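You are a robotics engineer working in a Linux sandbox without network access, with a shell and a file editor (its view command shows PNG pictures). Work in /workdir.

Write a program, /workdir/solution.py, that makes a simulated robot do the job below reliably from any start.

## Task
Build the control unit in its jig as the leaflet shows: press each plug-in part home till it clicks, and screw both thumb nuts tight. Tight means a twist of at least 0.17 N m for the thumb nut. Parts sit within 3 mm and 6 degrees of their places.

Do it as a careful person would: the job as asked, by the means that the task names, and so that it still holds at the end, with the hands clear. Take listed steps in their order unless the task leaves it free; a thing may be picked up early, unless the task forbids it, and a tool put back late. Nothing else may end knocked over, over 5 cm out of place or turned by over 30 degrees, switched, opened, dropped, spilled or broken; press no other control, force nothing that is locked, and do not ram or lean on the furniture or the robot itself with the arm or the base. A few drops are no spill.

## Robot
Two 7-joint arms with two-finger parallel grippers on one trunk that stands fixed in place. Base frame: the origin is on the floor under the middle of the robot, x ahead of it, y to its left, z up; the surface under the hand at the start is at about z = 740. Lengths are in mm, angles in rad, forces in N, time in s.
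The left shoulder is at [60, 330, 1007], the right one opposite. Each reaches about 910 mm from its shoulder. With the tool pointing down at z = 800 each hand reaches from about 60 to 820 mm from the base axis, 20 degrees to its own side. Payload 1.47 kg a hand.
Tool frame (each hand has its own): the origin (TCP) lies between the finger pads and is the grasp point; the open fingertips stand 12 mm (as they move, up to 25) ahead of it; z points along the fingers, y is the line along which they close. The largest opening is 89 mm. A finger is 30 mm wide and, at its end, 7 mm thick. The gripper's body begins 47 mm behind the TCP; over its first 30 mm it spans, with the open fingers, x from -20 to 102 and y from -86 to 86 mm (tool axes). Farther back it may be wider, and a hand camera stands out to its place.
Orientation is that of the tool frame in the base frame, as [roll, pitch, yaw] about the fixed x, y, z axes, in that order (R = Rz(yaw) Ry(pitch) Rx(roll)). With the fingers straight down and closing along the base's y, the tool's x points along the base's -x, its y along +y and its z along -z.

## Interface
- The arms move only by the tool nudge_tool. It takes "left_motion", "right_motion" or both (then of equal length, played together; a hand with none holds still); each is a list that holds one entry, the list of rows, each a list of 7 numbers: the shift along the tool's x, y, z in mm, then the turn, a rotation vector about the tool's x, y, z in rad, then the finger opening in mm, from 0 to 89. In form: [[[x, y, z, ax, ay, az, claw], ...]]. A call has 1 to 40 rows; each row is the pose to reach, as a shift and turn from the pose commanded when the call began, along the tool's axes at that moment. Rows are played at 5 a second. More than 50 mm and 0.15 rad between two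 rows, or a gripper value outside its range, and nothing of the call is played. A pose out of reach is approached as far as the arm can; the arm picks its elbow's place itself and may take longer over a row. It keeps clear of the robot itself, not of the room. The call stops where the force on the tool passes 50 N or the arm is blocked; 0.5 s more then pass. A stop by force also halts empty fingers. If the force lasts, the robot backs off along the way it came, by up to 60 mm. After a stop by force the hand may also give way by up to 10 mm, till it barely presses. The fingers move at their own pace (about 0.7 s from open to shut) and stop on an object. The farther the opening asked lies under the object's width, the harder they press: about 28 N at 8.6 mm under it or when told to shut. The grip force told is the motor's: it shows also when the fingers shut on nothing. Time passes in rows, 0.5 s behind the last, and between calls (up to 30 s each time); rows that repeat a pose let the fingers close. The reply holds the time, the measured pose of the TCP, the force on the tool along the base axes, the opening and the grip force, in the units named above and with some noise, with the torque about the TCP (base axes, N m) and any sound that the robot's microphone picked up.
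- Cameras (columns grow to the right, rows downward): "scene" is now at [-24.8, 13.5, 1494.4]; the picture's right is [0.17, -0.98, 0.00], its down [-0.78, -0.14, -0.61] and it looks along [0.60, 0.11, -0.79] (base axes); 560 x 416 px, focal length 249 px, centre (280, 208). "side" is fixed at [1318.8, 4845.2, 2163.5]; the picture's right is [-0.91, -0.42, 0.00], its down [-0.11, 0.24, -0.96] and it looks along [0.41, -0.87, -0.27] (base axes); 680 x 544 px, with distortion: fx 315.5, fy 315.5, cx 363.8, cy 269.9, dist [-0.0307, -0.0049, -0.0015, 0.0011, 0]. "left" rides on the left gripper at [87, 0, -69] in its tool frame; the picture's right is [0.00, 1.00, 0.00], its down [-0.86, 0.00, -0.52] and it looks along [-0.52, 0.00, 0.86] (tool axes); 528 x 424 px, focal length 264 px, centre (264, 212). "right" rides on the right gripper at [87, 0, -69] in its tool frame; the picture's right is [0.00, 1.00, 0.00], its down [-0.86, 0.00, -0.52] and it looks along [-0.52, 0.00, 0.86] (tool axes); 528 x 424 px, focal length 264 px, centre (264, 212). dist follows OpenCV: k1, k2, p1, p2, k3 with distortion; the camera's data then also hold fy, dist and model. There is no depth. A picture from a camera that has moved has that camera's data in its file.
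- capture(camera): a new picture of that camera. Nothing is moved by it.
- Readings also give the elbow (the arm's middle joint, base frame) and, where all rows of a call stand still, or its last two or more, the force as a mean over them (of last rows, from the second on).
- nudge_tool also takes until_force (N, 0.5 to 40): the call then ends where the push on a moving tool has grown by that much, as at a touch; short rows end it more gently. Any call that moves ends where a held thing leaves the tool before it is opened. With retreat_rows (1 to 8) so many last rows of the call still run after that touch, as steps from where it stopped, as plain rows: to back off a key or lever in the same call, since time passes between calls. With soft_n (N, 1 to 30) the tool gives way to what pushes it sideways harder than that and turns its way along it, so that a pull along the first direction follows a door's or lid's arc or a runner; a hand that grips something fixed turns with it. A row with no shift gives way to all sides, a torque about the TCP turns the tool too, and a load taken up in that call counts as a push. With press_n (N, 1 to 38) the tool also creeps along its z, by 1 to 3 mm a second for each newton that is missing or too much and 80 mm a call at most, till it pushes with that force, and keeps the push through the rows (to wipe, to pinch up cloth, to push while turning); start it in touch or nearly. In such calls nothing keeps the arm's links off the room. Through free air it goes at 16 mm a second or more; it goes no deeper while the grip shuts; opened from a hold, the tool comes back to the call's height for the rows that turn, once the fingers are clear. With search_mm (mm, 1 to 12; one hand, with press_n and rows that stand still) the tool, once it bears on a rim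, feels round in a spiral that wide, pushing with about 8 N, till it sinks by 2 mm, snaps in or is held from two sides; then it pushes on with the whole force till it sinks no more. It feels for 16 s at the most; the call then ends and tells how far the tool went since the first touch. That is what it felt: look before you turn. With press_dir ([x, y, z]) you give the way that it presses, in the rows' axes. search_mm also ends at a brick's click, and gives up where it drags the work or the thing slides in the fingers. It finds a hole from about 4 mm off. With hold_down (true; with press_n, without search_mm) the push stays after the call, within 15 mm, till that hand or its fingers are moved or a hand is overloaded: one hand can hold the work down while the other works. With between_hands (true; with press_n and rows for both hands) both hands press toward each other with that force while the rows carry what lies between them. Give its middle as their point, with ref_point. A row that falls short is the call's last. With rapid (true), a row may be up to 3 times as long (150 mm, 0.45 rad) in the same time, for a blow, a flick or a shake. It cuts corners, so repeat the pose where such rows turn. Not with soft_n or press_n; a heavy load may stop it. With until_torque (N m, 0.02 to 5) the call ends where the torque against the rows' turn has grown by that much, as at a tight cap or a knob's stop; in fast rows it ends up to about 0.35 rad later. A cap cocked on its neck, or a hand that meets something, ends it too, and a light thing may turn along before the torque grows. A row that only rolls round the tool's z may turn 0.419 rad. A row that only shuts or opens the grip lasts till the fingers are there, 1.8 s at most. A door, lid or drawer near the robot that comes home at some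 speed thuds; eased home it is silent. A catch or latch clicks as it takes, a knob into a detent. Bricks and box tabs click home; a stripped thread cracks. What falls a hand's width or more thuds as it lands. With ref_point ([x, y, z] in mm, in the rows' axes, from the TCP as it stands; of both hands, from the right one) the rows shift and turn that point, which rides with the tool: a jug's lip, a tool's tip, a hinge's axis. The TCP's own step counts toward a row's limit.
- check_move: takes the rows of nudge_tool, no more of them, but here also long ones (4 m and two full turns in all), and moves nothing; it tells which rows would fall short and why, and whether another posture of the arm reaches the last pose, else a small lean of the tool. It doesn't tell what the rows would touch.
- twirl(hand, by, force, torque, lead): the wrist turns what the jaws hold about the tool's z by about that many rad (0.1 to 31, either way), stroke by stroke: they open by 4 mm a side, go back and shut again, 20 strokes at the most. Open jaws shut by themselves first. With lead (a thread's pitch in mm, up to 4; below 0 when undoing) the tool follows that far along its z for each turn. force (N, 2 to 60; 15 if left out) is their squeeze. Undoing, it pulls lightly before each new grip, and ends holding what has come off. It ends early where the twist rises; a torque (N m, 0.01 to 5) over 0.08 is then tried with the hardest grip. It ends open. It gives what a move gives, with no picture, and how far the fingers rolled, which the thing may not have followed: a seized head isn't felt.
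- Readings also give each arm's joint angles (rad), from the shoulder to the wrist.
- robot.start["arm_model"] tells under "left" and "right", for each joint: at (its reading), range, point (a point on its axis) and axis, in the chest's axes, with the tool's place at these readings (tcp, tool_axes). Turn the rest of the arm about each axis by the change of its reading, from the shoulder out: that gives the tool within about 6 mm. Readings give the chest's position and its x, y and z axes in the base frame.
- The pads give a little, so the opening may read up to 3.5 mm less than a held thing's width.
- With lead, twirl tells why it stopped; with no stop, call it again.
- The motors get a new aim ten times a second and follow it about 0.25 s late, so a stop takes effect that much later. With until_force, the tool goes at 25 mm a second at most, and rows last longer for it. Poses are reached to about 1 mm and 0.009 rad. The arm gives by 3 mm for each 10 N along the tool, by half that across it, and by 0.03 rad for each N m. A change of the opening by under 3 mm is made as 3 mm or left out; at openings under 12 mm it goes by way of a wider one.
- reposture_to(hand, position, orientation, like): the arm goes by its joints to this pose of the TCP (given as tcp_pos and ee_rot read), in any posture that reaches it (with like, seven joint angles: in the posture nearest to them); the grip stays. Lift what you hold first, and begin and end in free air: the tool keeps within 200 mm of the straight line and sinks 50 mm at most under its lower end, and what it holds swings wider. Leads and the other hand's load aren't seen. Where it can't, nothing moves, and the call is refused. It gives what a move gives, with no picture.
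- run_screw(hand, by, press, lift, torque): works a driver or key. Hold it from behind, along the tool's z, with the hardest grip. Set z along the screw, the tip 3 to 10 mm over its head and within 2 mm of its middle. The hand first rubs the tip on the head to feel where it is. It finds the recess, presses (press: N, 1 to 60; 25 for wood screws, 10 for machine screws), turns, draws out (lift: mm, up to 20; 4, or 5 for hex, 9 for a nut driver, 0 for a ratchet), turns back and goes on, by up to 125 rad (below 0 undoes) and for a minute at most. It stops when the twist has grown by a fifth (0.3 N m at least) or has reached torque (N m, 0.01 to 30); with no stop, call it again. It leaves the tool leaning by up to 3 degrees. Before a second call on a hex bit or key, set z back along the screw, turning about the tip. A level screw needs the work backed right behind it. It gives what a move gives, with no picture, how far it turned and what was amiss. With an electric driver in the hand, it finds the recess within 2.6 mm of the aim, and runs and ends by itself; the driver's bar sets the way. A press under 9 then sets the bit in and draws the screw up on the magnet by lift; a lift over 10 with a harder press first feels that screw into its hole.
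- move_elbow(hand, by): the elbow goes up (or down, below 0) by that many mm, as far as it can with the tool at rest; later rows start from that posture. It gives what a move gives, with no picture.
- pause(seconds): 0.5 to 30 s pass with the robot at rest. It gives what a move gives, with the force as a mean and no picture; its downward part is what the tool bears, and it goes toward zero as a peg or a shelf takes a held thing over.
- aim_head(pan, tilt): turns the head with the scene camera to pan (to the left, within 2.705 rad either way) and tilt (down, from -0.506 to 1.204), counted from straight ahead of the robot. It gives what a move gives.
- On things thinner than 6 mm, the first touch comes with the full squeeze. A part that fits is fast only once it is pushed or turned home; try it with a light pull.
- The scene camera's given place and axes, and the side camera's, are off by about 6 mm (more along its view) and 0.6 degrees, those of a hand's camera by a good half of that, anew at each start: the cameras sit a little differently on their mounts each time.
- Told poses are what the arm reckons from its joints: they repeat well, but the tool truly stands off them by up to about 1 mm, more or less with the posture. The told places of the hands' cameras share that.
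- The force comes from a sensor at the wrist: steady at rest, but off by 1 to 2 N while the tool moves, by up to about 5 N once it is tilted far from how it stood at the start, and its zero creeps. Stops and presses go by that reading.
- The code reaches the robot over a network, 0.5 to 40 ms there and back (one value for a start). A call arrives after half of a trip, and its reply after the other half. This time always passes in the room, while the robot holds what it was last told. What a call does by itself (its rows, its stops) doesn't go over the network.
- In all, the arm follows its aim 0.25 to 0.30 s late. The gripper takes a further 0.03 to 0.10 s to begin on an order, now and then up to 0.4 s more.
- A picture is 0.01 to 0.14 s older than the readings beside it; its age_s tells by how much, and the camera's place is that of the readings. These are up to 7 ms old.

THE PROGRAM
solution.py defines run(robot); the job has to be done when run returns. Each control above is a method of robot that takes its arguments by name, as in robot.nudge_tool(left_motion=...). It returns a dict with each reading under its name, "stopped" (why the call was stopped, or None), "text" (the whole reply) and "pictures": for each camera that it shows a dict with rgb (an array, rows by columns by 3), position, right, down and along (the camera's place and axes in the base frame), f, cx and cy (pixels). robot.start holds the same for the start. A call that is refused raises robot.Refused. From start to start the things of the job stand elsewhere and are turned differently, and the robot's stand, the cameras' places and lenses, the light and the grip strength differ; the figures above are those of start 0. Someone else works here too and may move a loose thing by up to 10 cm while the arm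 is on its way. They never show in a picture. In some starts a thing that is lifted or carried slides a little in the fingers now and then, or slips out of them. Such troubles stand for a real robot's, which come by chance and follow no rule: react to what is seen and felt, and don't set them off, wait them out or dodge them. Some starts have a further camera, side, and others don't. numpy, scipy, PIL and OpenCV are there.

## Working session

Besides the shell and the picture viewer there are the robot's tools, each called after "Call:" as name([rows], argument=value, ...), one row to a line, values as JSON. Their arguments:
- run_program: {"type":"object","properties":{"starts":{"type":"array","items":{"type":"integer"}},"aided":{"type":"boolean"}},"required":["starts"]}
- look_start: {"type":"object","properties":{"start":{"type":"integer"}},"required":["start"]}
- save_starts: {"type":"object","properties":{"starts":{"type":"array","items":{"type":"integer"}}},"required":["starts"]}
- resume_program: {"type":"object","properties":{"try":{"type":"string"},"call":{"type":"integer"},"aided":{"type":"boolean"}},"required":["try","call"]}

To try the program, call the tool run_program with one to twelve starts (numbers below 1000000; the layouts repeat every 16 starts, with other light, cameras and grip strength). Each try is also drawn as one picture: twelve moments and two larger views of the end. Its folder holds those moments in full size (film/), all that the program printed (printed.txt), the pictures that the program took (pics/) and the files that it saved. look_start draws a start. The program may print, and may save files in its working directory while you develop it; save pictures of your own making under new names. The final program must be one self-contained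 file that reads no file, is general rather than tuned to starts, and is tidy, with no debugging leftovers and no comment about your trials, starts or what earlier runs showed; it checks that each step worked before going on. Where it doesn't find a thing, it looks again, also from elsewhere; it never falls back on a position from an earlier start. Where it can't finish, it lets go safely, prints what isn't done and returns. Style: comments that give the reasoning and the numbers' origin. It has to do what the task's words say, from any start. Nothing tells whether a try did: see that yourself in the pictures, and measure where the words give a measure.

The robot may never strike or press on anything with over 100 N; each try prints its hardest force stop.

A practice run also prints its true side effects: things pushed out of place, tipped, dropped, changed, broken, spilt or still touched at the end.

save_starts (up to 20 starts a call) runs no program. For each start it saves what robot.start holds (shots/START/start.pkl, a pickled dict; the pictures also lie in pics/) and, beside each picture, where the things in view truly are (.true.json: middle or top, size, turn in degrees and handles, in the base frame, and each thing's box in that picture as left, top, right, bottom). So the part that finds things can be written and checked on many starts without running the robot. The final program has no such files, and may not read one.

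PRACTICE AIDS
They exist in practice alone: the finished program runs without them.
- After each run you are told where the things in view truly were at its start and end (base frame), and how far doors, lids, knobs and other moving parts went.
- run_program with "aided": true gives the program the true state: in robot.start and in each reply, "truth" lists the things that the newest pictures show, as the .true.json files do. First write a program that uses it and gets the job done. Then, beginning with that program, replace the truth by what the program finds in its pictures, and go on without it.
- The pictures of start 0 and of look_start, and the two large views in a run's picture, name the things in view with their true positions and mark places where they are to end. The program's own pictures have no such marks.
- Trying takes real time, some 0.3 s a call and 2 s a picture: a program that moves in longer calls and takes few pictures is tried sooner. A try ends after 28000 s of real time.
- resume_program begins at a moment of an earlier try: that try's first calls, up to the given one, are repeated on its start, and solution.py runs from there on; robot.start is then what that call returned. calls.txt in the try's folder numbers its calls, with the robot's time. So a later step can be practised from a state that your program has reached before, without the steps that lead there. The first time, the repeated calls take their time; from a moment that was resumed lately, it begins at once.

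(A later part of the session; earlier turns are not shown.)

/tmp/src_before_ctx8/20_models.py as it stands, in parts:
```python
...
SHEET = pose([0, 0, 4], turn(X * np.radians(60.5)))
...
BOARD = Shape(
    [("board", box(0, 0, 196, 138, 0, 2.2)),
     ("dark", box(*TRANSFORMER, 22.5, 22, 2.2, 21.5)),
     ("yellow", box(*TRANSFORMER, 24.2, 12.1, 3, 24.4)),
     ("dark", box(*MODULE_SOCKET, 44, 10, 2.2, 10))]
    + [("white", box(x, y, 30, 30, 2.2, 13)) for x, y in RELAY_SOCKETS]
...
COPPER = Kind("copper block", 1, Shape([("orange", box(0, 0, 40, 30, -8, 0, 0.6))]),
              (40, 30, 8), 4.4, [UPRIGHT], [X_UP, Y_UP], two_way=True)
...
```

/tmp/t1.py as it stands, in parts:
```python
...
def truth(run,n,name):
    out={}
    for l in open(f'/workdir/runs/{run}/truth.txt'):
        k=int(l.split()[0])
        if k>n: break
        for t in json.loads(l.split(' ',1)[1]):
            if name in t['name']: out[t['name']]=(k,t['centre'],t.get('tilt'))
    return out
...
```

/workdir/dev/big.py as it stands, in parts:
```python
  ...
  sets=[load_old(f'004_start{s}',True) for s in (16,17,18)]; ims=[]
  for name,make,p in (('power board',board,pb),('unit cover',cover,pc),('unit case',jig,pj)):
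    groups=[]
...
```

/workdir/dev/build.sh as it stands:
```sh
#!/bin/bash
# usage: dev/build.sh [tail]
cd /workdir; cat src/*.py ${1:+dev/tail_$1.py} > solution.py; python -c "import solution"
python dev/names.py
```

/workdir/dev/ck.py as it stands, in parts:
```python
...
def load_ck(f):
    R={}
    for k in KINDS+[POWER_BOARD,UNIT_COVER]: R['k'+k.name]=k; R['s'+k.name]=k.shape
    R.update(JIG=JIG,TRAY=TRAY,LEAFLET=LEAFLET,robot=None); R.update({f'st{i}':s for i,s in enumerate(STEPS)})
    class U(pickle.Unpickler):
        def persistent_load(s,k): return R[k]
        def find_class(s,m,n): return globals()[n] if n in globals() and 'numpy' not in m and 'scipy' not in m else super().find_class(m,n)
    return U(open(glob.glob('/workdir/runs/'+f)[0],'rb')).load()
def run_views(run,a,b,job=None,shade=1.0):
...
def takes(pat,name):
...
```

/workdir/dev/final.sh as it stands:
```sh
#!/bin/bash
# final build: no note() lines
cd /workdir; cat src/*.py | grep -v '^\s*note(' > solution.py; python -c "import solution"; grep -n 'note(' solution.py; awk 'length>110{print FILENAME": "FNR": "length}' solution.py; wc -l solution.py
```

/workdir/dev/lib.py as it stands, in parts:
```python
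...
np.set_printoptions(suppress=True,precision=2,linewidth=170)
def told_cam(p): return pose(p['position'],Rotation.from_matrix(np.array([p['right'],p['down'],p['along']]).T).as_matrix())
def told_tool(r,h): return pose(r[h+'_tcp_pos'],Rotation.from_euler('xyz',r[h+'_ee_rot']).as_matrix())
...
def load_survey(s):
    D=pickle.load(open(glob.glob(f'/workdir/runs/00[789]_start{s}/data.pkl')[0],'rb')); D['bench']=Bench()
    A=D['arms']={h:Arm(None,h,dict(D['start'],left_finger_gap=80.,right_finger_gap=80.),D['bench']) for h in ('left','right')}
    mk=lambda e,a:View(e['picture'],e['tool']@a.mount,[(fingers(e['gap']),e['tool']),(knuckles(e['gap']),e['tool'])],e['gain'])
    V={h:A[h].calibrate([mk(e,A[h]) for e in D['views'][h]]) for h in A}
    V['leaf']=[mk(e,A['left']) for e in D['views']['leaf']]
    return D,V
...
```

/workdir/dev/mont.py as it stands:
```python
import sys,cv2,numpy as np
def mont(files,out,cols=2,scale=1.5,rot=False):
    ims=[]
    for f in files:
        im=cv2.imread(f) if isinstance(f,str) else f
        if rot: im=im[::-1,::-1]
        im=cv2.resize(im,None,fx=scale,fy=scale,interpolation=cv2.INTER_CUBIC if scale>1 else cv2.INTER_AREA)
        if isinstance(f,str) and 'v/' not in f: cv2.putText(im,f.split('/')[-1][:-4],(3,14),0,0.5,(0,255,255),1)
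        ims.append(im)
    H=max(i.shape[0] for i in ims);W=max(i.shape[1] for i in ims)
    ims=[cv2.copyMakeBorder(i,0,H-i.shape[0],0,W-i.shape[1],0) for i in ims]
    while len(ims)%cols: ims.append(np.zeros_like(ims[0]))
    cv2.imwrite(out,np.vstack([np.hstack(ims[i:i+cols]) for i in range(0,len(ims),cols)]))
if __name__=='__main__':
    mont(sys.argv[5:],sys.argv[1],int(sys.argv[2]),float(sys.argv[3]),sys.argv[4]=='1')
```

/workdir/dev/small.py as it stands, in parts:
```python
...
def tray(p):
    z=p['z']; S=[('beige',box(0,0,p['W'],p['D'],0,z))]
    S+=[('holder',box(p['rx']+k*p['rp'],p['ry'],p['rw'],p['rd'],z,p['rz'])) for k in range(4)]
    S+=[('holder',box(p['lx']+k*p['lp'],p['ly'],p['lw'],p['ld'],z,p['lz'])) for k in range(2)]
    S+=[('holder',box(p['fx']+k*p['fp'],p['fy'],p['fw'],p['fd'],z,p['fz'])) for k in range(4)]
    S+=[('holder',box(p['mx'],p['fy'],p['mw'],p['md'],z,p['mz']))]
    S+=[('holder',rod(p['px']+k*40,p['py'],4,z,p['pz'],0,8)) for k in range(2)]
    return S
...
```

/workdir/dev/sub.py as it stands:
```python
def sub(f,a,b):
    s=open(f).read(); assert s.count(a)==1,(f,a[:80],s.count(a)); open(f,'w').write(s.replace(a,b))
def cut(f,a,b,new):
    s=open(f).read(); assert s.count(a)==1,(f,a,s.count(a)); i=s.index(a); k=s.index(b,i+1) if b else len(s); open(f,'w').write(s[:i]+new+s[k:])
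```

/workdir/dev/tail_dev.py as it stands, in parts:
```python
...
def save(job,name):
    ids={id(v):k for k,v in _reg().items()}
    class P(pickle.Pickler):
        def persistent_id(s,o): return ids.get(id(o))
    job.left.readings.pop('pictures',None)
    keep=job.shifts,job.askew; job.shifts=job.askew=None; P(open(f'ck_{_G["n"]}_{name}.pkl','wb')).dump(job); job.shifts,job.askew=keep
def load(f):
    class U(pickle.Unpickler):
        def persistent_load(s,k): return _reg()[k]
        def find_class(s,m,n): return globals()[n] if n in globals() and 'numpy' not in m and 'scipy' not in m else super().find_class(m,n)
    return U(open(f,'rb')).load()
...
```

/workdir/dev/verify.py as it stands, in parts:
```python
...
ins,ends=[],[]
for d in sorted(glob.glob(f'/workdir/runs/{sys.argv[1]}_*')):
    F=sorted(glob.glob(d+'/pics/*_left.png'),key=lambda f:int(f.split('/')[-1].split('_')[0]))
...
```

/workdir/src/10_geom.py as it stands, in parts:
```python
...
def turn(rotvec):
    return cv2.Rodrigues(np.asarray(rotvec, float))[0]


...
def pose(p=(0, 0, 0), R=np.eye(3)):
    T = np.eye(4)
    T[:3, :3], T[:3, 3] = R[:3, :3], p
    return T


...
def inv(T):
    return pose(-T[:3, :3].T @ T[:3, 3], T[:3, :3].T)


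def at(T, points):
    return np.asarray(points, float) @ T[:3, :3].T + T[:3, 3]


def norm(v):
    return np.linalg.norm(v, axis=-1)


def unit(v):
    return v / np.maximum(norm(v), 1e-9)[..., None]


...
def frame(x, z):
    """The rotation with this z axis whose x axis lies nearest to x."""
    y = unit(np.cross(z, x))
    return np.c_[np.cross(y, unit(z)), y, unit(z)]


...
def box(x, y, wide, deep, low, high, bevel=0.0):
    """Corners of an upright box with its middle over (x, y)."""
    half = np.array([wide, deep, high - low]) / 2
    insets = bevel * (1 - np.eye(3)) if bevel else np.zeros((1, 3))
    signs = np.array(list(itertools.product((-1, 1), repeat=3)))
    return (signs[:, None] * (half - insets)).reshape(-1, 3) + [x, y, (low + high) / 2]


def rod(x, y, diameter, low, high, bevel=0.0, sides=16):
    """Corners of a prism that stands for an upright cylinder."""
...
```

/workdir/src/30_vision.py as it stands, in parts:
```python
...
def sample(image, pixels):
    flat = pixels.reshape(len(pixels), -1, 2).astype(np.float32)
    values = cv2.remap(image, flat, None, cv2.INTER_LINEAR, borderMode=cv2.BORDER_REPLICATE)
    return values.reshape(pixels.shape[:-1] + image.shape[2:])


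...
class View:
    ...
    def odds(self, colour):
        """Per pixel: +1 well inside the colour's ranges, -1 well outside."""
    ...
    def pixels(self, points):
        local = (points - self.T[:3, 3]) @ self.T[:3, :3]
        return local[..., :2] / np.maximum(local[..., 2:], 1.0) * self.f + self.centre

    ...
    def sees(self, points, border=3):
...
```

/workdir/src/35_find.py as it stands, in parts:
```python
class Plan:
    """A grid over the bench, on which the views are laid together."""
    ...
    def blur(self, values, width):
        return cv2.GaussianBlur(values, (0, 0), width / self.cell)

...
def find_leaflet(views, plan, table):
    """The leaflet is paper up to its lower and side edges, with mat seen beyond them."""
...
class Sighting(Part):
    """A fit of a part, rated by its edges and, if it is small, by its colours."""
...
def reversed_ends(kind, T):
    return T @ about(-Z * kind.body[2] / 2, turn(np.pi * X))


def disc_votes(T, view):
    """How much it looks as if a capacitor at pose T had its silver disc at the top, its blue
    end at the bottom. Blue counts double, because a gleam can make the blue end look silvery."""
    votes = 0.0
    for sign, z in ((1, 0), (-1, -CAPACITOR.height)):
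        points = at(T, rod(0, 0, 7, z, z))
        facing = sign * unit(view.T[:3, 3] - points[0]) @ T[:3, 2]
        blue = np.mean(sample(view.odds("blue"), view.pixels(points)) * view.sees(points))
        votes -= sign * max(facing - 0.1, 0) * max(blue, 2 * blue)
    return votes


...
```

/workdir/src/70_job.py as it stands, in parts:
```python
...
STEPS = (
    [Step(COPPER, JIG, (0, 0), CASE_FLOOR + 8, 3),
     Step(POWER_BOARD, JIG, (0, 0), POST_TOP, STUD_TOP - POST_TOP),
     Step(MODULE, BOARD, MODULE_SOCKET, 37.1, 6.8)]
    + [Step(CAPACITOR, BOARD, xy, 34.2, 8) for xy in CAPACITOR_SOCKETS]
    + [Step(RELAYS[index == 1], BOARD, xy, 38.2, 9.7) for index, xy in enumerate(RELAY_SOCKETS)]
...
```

```bash
cd /workdir && cat > /tmp/leaf.py <<'EOF'
import sys; sys.path.insert(0,'/workdir/dev')
from lib import *
# rectify the leaflet from many views, align and average
S=4; ims=[]
for s in range(33,48):
    try: out=load_survey(s)
    except Exception as e: print(s,e); continue
    V=[x for x in (out if isinstance(out,tuple) else [out]) if isinstance(x,dict) and 'leaf' in x][0]
    T=find_leaflet([V['right'][2],V['left'][3],V['left'][8],V['leaf'][0]],Plan((680,-200),(960,500),6),740).T
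    u,w=np.meshgrid(np.arange(-210,210,1/S),np.arange(299,0,-1/S))
    P=at(T@SHEET,np.dstack([u,w,0*u]))
    for v in V['leaf']:
        px=v.pixels(P).astype(np.float32); ok=((px>0)&(px<v.size-1)).all(-1)
        scale=np.abs(np.gradient(px[...,0],axis=1))[ok].mean()*S
        ims.append((scale,ok.mean(),s,cv2.remap(v.raw,px,None,cv2.INTER_LANCZOS4)))
    if len(ims)>12: break
print([(round(a,2),round(b,2),s) for a,b,s,_ in ims])
best=max(ims,key=lambda x:x[0]*(x[1]>0.6)); cv2.imwrite('/workdir/v/m.png',best[3][...,::-1])
EOF
python /tmp/leaf.py; ls runs/002_start0/pics runs/003_start0/pics | grep png | tr '\n' ' ' | cut -c1-600
```

```text
[(np.float32(0.69), np.float64(0.65), 33), (np.float32(1.03), np.float64(0.6), 33), (np.float32(0.81), np.float64(0.81), 34), (np.float32(1.07), np.float64(0.56), 34), (np.float32(0.83), np.float64(0.77), 35), (np.float32(1.1), np.float64(0.56), 35), (np.float32(0.75), np.float64(0.74), 36), (np.float32(1.09), np.float64(0.6), 36), (np.float32(0.71), np.float64(0.64), 37), (np.float32(1.08), np.float64(0.59), 37), (np.float32(0.8), np.float64(0.85), 38), (np.float32(1.09), np.float64(0.62), 38), (np.float32(0.73), np.float64(0.78), 39), (np.float32(1.08), np.float64(0.65), 39)]
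000_left.png 000_right.png 000_scene.png 000_side.png 003_left.png 006_left.png 008_left.png 010_left.png 012_left.png 015_left.png 017_left.png 021_left.png 024_left.png 028_left.png 000_left.png 000_right.png 000_scene.png 000_side.png 081_left.png 082_right.png 085_left.png 086_right.png 088_left.png 089_right.png 090_scene.png 
```

View /workdir/v/m.png

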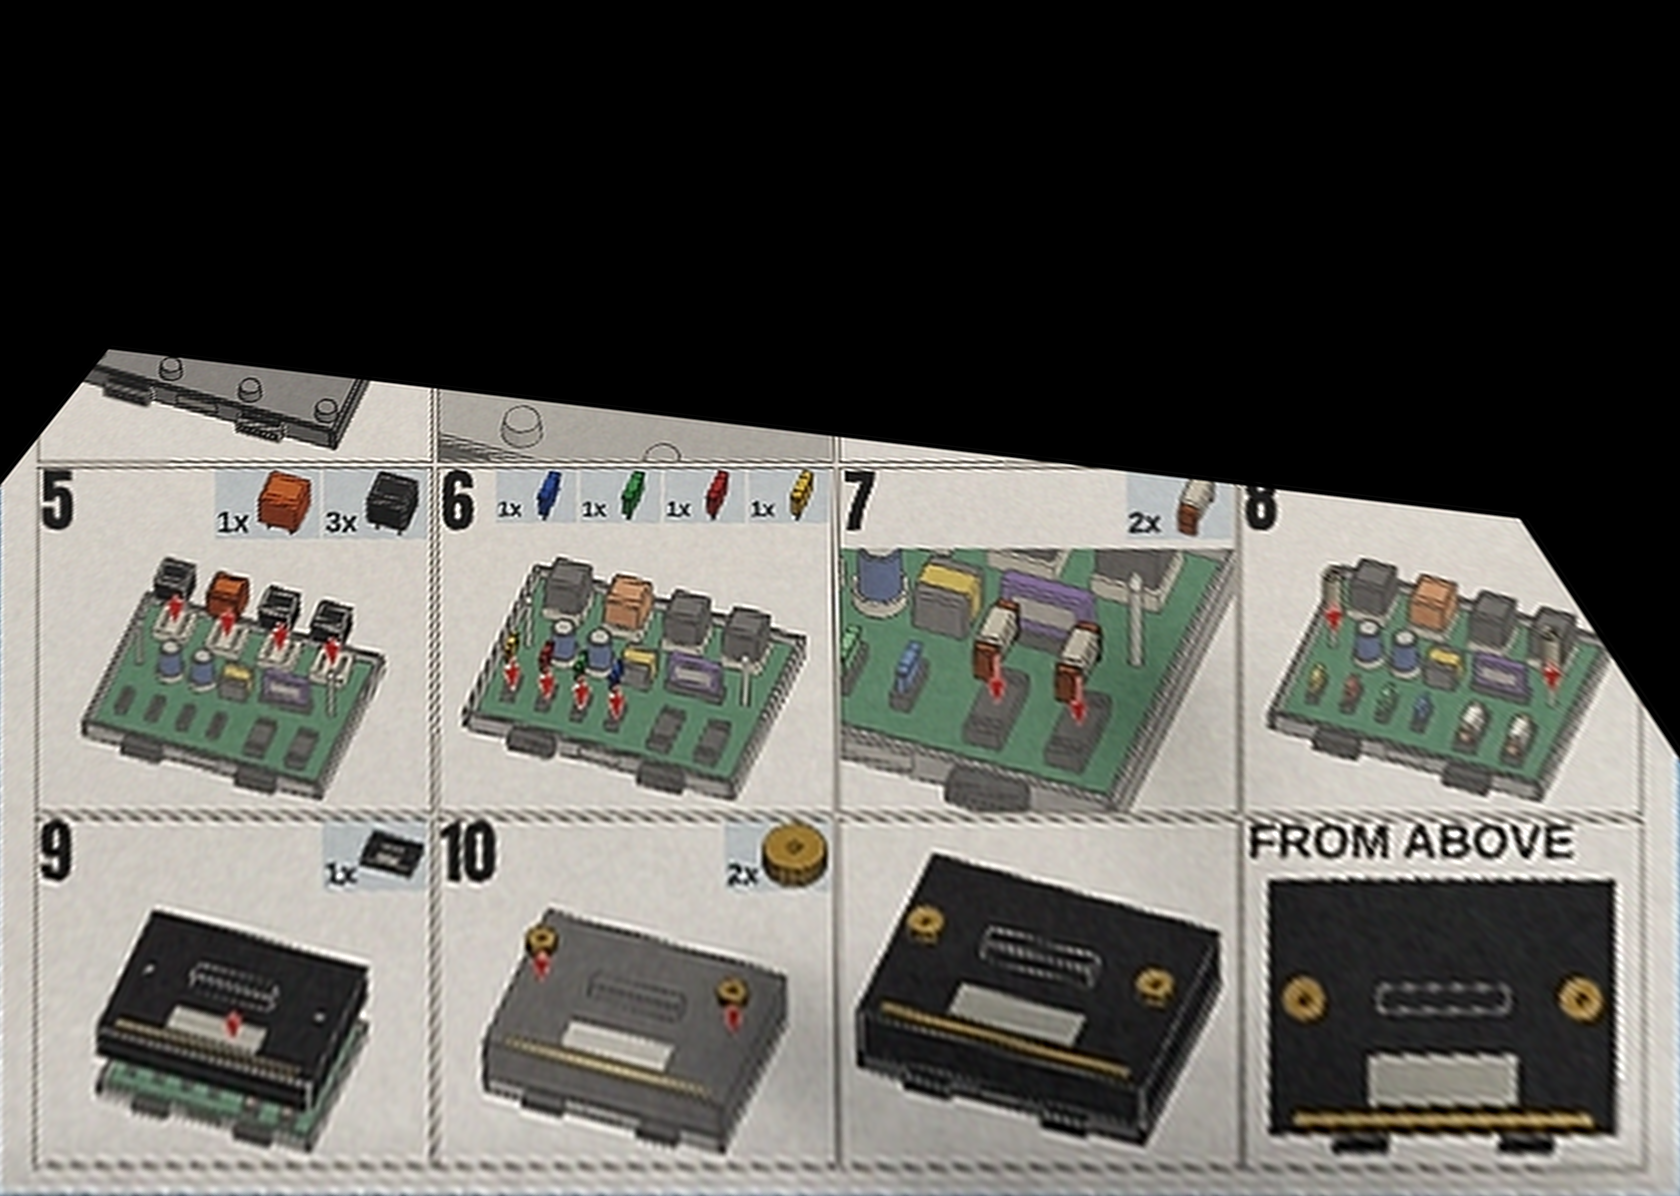

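```bash
cd /workdir && cat > /tmp/mod.py <<'EOF'
import sys; sys.path.insert(0,'/workdir/dev')
from lib import *
J={200:(510,250),201:(560,200),202:(610,150),203:(510,200),204:(560,300),205:(510,200),206:(510,300),207:(560,300),208:(560,300),209:(610,250)}
out=[]
for s,(x,y) in J.items():
    p=np.array([x+2,y-46,785.]); c=[]
    for f in glob.glob(f'/workdir/runs/023_start{s}/pics/*.json'):
        n=int(f.split('/')[-1].split('_')[0])
        if not 230<n<900 or 'true' in f: continue
        d=json.load(open(f)); T=pose(d['position'],frame(d['right'],d['along'])); l=at(inv(T),p); u=l[:2]/l[2]*d['f']+[d['cx'],d['cy']]
        if l[2]>0 and 40<u[0]<490 and 30<u[1]<250: c.append((unit(T[:3,3]-p)[0]/norm(l),f,u,norm(l)))
    for e in (min(c,key=lambda e:e[0]),max(c,key=lambda e:e[0])):
        im=cv2.imread(e[1][:-5]+'.png'); r=int(45*264/e[3]); im=cv2.resize(cv2.getRectSubPix(im,(2*r,2*r),tuple(map(float,e[2]))),(300,300),interpolation=cv2.INTER_CUBIC)
        cv2.putText(im,f"{s} {'front' if e[0]<0 else 'back'}",(4,18),0,0.6,(0,255,255),2); out.append(im)
cv2.imwrite('/workdir/v/m.png',np.vstack([np.hstack(out[0:10:2]),np.hstack(out[1:10:2])]))
EOF
python /tmp/mod.py
```

```text
(no output)
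```

View /workdir/v/m.png

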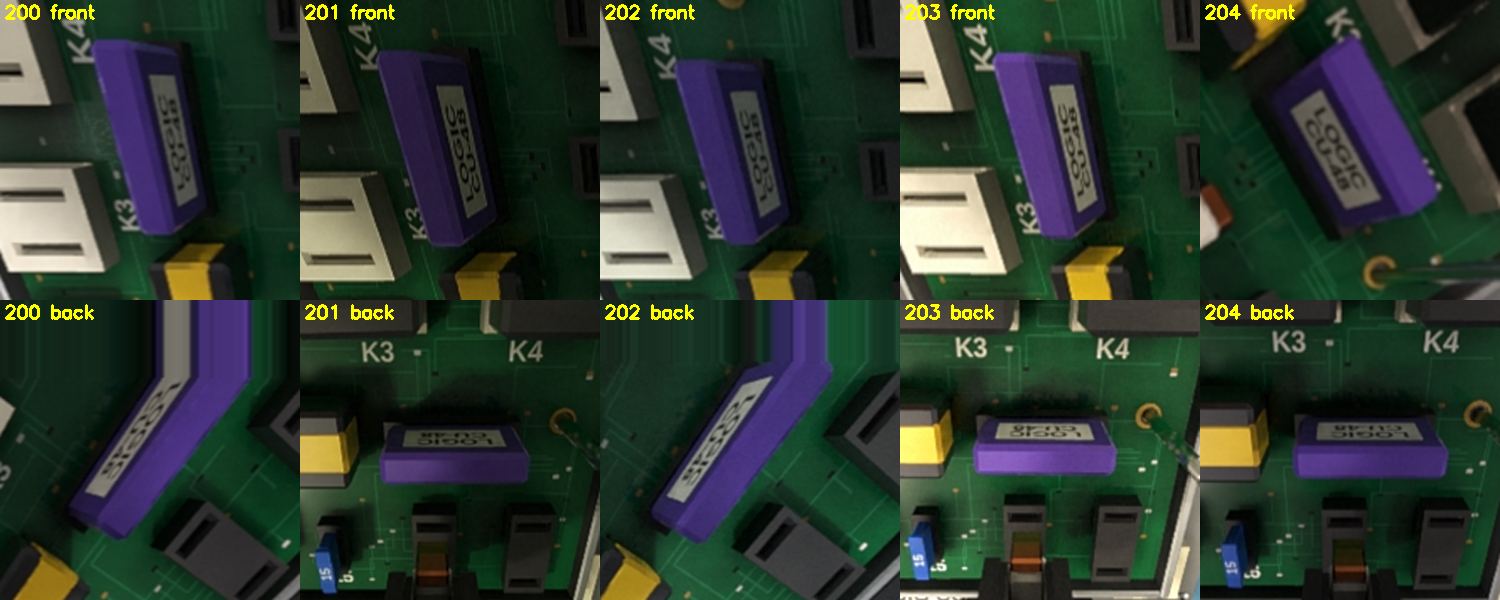

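```bash
cd /workdir && cat > dev/sockets.py <<'EOF'
"""sockets.py RUN: one row per start, the last clear crop of each place -> v/m.png"""
import sys; sys.path.insert(0,'/workdir/dev')
from lib import *
J={}
for f in glob.glob('/workdir/runs/0[12][0278]_*/truth.txt'):
    s=int(f.split('start')[1].split('/')[0])%16
    if s in J: continue
    for l in open(f):
        c=[t['centre'] for t in json.loads(l.split(' ',1)[1]) if t['name']=='unit case']
        if c: J[s]=(c[0][0]+5.5,c[0][1]); break
rows=[]
for d in sorted(glob.glob(f'/workdir/runs/{sys.argv[1]}_*')):
    s=int(d.split('start')[1]); jig=pose([*J[s%16],740],turn(-np.pi/2*Z)); P=[]
    for f in glob.glob(d+'/pics/*_left.json'):
        c=json.load(open(f)); P.append((int(f.split('/')[-1].split('_')[0]),f[:-5]+'.png',pose(c['position'],frame(c['right'],c['along'])),c))
    P.sort(key=lambda e:-e[0]); row=[]
    for st in STEPS[:1]+STEPS[2:17]:
        p=at(jig@st.place,[0,0,-6+20*(st.base is BOARD)]); out=np.zeros((104,104,3),np.uint8)
        for n,f,T,c in P:
            l=at(inv(T),p); u=l[:2]/l[2]*c['f']+[c['cx'],c['cy']]
            if not(l[2]>0 and norm(l)<330 and 15<u[0]<513 and 15<u[1]<245+0.55*max(0,abs(u[0]-264)-75)) or unit(T[:3,3]-p)[2]<0.62: continue
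            r=int(21*264/l[2]); im=cv2.resize(cv2.getRectSubPix(cv2.imread(f),(2*r,2*r),tuple(map(float,u))),(104,104),interpolation=cv2.INTER_CUBIC)
            h=cv2.cvtColor(cv2.blur(im,(5,5)),cv2.COLOR_BGR2HSV)
            m=((h[...,0]>3)&(h[...,0]<20)&(h[...,1]>110)&(h[...,2]>40)).mean()>0.45 if st.kind is COPPER else ((h[...,0]>60)&(h[...,0]<90)&(h[...,1]>80)&(h[...,2]>25)).mean()>0.12
            if m and (st.kind is not COPPER or n<170): out=(255*(im/255.)**0.75).astype(np.uint8); cv2.putText(out,str(n),(2,11),0,0.38,(0,255,255),1); break
        row.append(out)
    cv2.putText(row[0],str(s),(2,98),0,0.5,(255,255,255),2); rows.append(np.hstack(row))
cv2.imwrite('/workdir/v/m.png',np.vstack(rows))
EOF
python dev/sockets.py 023
```

```text
(no output)
```

View /workdir/v/m.png

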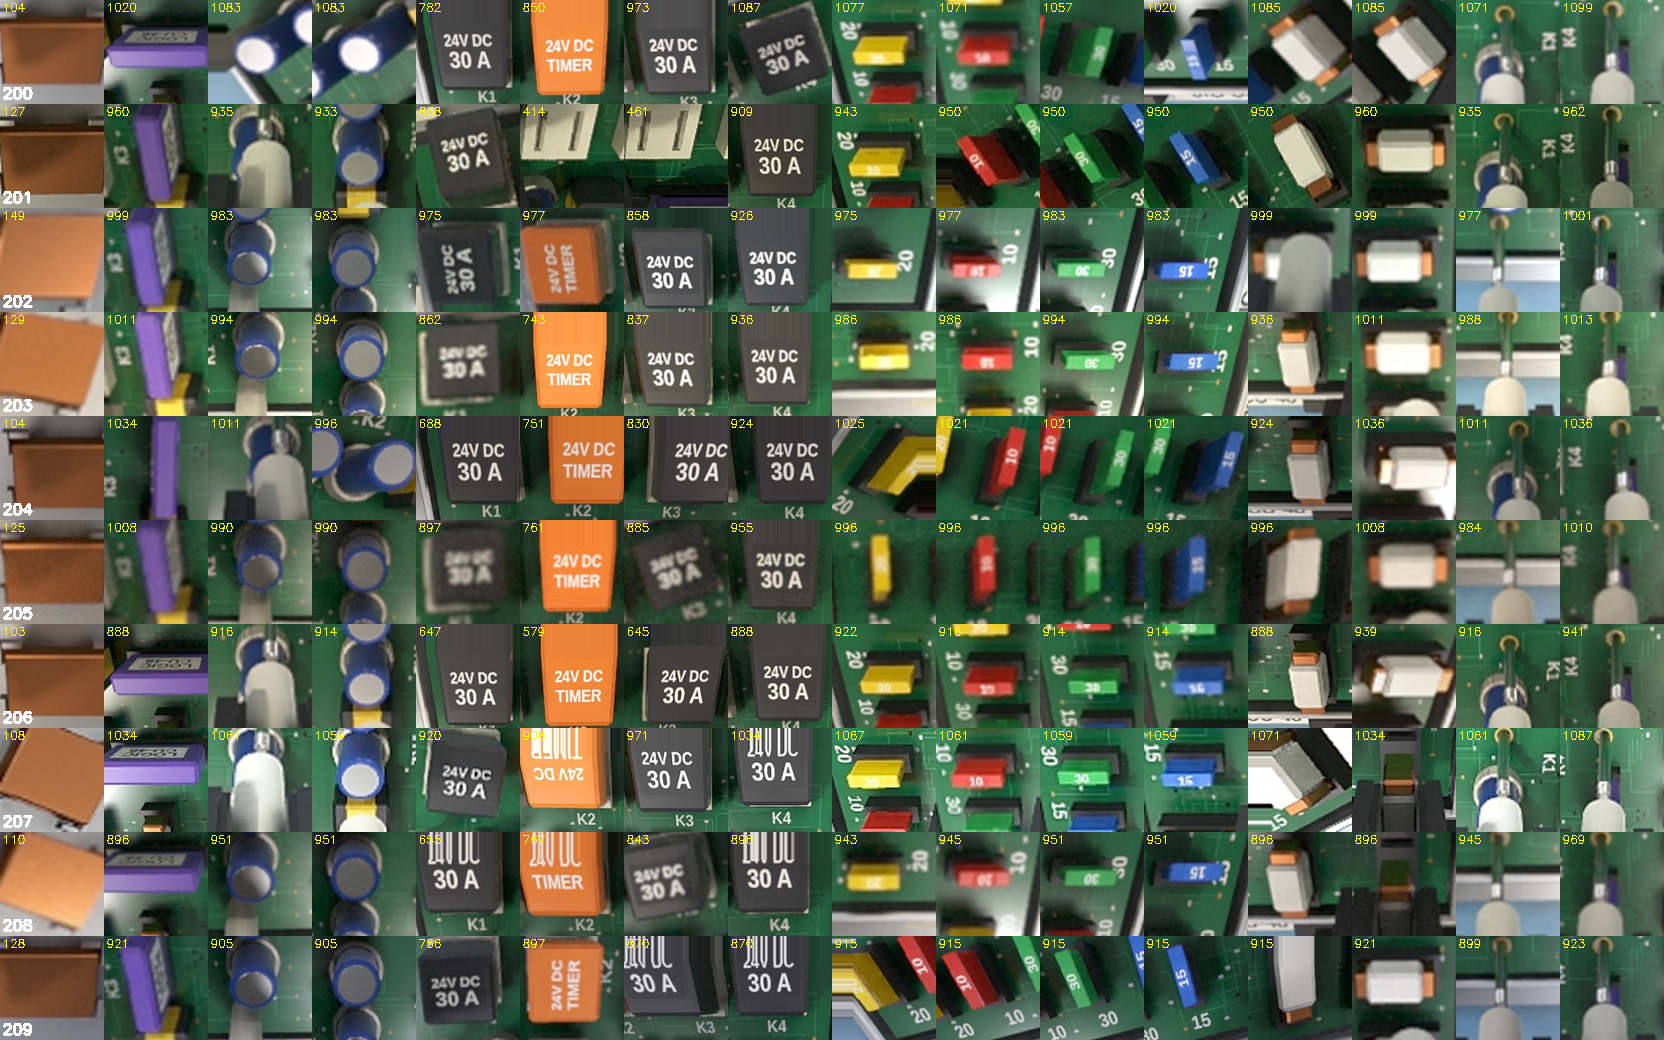

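```bash
cd /workdir && cat > /tmp/v2.py <<'EOF'
import glob,cv2,numpy as np
def L(s,h='left'): return sorted(int(f.split('/')[-1].split('_')[0]) for f in glob.glob(f'runs/023_start{s}/pics/*_{h}.png'))
def im(s,n,box=None,size=(330,265),h='left'):
    a=cv2.imread(f'runs/023_start{s}/pics/{n:03d}_{h}.png')
    if box: a=a[box[1]:box[3],box[0]:box[2]]
    a=cv2.resize((255*(a/255.)**0.75).astype(np.uint8),size,interpolation=cv2.INTER_AREA); cv2.putText(a,f'{s} {n}',(2,12),0,0.42,(0,255,255),1); return a
S={200:(1071,1099),201:(935,962),202:(977,1001),203:(988,1013),204:(1011,1036),205:(984,1010),206:(916,941),207:(1061,1087),208:(945,969),209:(899,923)}
nx=lambda s,n,k=0:[m for m in L(s) if m>n][k]
r1=[np.hstack([im(s,nx(s,v[i]),(184,160,344,320),(165,165)) for s,v in S.items()]) for i in (0,1)]
r2=np.hstack([im(201,960),im(201,909),im(207,1085),im(208,967),im(208,nx(208,969))])
cv2.imwrite('v/m.png',np.vstack(r1+[r2]))
print([n for n in L(205,'right') if 200<n<420])
EOF
python /tmp/v2.py
```

```text
[210, 212, 215, 217, 257, 259, 261, 263, 269, 271, 276, 278, 284, 286, 291, 293, 305, 307, 311, 313, 355, 357, 361, 363, 401, 403, 407, 410]
```

View /workdir/v/m.png

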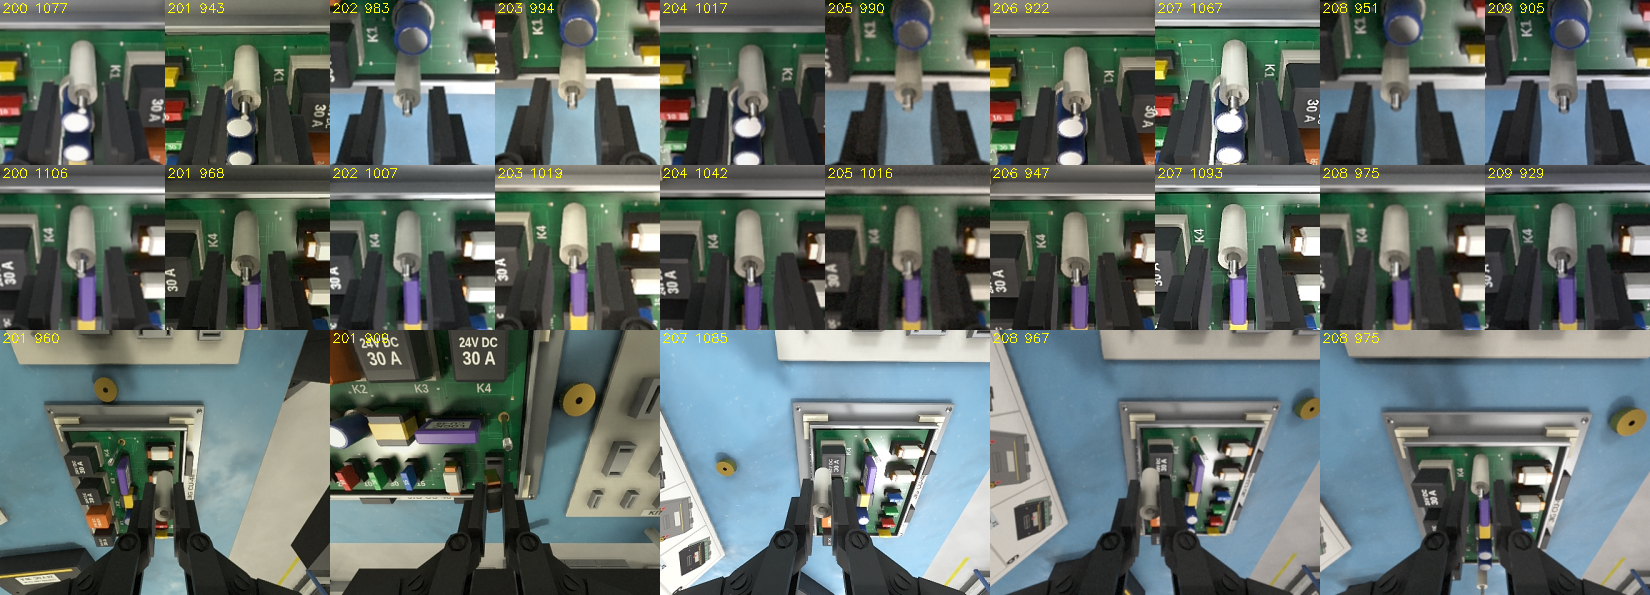

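```bash
cd /workdir; python - <<'EOF'
import cv2,numpy as np
o=[]
for n in (261,263,269,271,276,278,284,286,291,293):
    a=cv2.imread(f'runs/023_start205/pics/{n}_right.png'); c=(264,230 if n in(263,271,278,286,293) else 110)
    a=cv2.resize(a[max(0,c[1]-100):max(0,c[1]-100)+200,164:364],(300,300),interpolation=cv2.INTER_CUBIC); cv2.putText(a,str(n),(2,14),0,0.5,(0,255,255),1); o.append(a)
cv2.imwrite('v/m.png',np.vstack([np.hstack(o[::2]),np.hstack(o[1::2])]))
EOF
```

```text
(no output)
```

View /workdir/v/m.png

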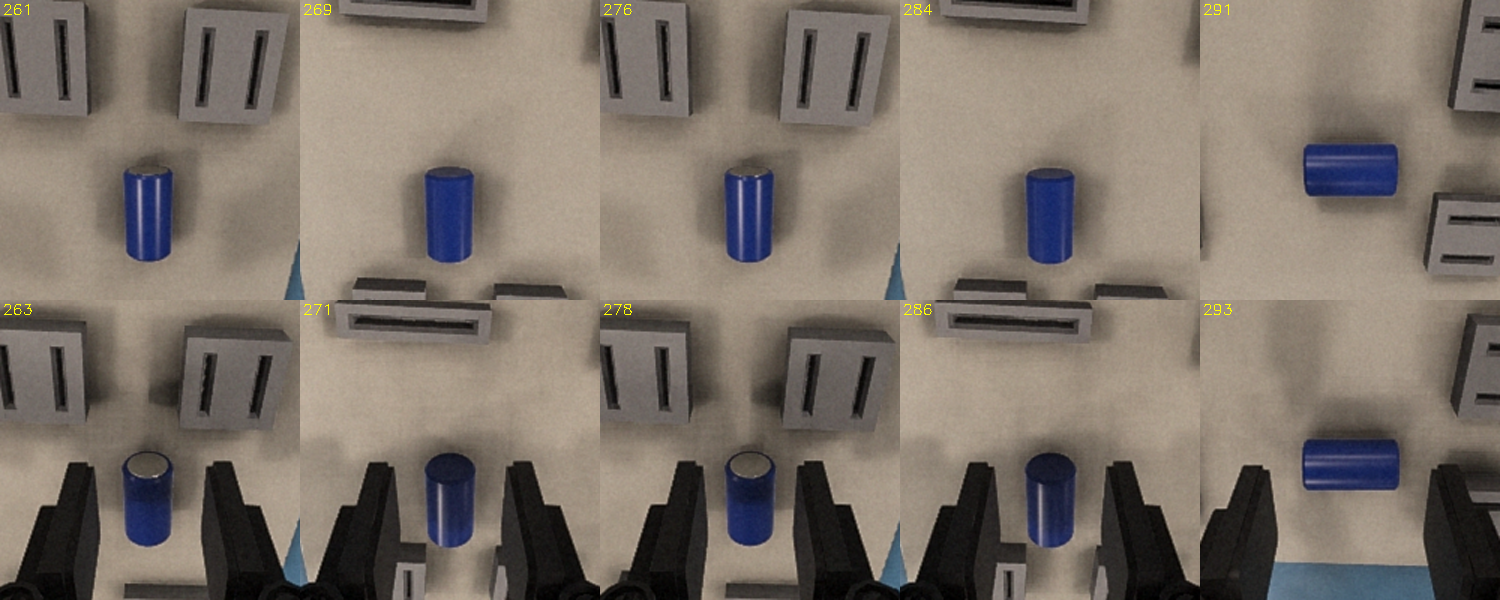

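```bash
cd /workdir && cat > /tmp/cap.py <<'EOF'
import sys; sys.path.insert(0,'/workdir/dev')
from ck import *
rows=[]
for pat in ('018_*','020_*','022_*'):
  for d in sorted(glob.glob('/workdir/runs/'+pat)):
    run=os.path.basename(d); log=open(d+'/log.txt').read(); job=load_ck(run+'/ck_*')
    for _,n,kind,cost,T,views in takes(run,'capacitor'):
        nxt=log.split(f'[{n}] take capacitor')[1].split('\n')[1]
        if 'no longer' in nxt: continue
        if 'another way' in nxt: T=reversed_ends(kind,T)
        sets=[(T,v,0) for v in views]
        if cost>0:
            vs=run_views(run,n-14,n,job)[-4:]
            if len(vs)==4 and len({v.h for v in vs})==1:
                W=vs[-1].T@inv(views[1].T)@T; W=Sighting(kind,W,vs[:2]).T; sets+=[(W,v,1) for v in vs[:2]]
        for P,view,far in sets:
            for sign,z in ((1,0),(-1,-32)):
                pts=at(P,rod(0,0,7,z,z)); facing=sign*unit(view.T[:3,3]-pts[0])@P[:3,2]
                if facing>0.1 and view.sees(pts).all():
                    c=sample(view.rgb,view.pixels(pts)).mean(0); rows.append((int(run.split('start')[1]),n,far,sign,facing,*c,sample(view.odds('blue'),view.pixels(pts)).mean()))
np.save('/tmp/cap.npy',rows)
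EOF
timeout 570 python /tmp/cap.py; python - <<'EOF'
import numpy as np
np.set_printoptions(suppress=True,linewidth=150)
A=np.load('/tmp/cap.npy'); m=(A[:,7]-A[:,6])/(A[:,7]+0.02)
for lo,hi in ((0.1,0.25),(0.25,0.45),(0.45,0.7),(0.7,1.1)):
    for sign in (1,-1):
        k=(A[:,3]==sign)&(A[:,4]>lo)&(A[:,4]<=hi)
        if k.any(): print(lo,'disc' if sign>0 else 'blue',k.sum(),np.percentile(m[k],[0,5,25,50,75,95,100]).round(2),'old',np.percentile(A[k,8],[0,5,25,50,75,95,100]).round(1))
EOF
```

```text
0.1 disc 52 [-0.03 -0.03  0.    0.24  0.26  0.4   0.52] old [-1.  -1.  -1.  -0.9 -0.8  0.3  0.9]
0.1 blue 69 [-0.02  0.23  0.29  0.45  0.48  0.51  0.52] old [-1.  -1.  -0.9  0.9  1.   1.   1. ]
0.25 disc 68 [-0.06 -0.05 -0.04  0.    0.24  0.29  0.37] old [-1.  -1.  -1.  -1.  -1.  -0.9  0. ]
0.25 blue 96 [-0.02  0.26  0.34  0.47  0.51  0.53  0.55] old [-1.  -1.  -0.8  1.   1.   1.   1. ]
0.45 disc 21 [-0.08 -0.08 -0.07 -0.05  0.18  0.24  0.25] old [-1. -1. -1. -1. -1. -1. -1.]
0.45 blue 72 [0.37 0.44 0.5  0.56 0.59 0.6  0.61] old [-0.3  0.7  1.   1.   1.   1.   1. ]
0.7 disc 122 [-0.02 -0.01  0.01  0.02  0.03  0.04  0.06] old [-1. -1. -1. -1. -1. -1. -1.]
```

```bash
cd /workdir && python - <<'EOF'
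import numpy as np
np.set_printoptions(suppress=True,linewidth=150)
A=np.load('/tmp/cap.npy'); R,G,B=A[:,5:8].T
for name,m in (('2nd',(R+B-2*G)/(B+0.02)),('2ndG',(R+B-2*G)/(G+0.02))):
  print(name)
  for lo,hi in ((0.1,0.25),(0.25,0.45),(0.45,0.7),(0.7,1.1)):
    for sign in (1,-1):
        k=(A[:,3]==sign)&(A[:,4]>lo)&(A[:,4]<=hi)
        if k.any(): print(lo,'disc' if sign>0 else 'blue',k.sum(),np.percentile(m[k],[0,2,5,25,50,75,95,98,100]).round(2))
EOF
```

```text
2nd
0.1 disc 52 [-0.04 -0.04 -0.03 -0.01  0.01  0.03  0.29  0.29  0.39]
0.1 blue 69 [-0.02  0.17  0.18  0.21  0.25  0.27  0.3   0.31  0.34]
0.25 disc 68 [-0.07 -0.05 -0.05 -0.04 -0.02 -0.01  0.17  0.27  0.29]
0.25 blue 96 [-0.01  0.2   0.21  0.26  0.28  0.31  0.35  0.4   0.41]
0.45 disc 21 [-0.07 -0.07 -0.06 -0.05 -0.04 -0.03  0.    0.    0.  ]
0.45 blue 72 [0.3  0.32 0.33 0.36 0.37 0.39 0.41 0.42 0.43]
0.7 disc 122 [-0.06 -0.05 -0.05 -0.04 -0.03 -0.02 -0.   -0.    0.  ]
2ndG
0.1 disc 52 [-0.05 -0.05 -0.03 -0.01  0.02  0.05  0.47  0.49  0.82]
0.1 blue 69 [-0.02  0.23  0.24  0.31  0.44  0.5   0.61  0.63  0.64]
0.25 disc 68 [-0.09 -0.06 -0.05 -0.04 -0.02 -0.01  0.24  0.42  0.47]
0.25 blue 96 [-0.01  0.28  0.29  0.41  0.5   0.6   0.72  0.83  0.86]
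0.45 disc 21 [-0.07 -0.06 -0.06 -0.05 -0.04 -0.04  0.    0.    0.  ]
0.45 blue 72 [0.48 0.56 0.6  0.74 0.85 0.92 1.   1.02 1.08]
0.7 disc 122 [-0.06 -0.05 -0.05 -0.04 -0.03 -0.02 -0.   -0.    0.  ]
```

```bash
cd /workdir && python - <<'EOF'
import sys; sys.path.insert(0,'dev')
from sub import sub
sub('src/35_find.py','''        blue = np.mean(sample(view.odds("blue"), view.pixels(points)) * view.sees(points))
''','''        # Both ends mirror the mat or the tray. In their colours green lies midway between red
        # and blue, and only the capacitor's own blue pulls it under that, by a tenth or more.
        r, g, b = sample(view.rgb, view.pixels(points)).mean(0)
        blue = np.clip(20 * ((r + b) / 2 - g) / (b + 0.02) - 1, -1, 1) * view.sees(points).mean()
''')
EOF
cat dev/cfg.json; dev/build.sh dev
```

```text
{"script":"s_all.py","until":20}
```

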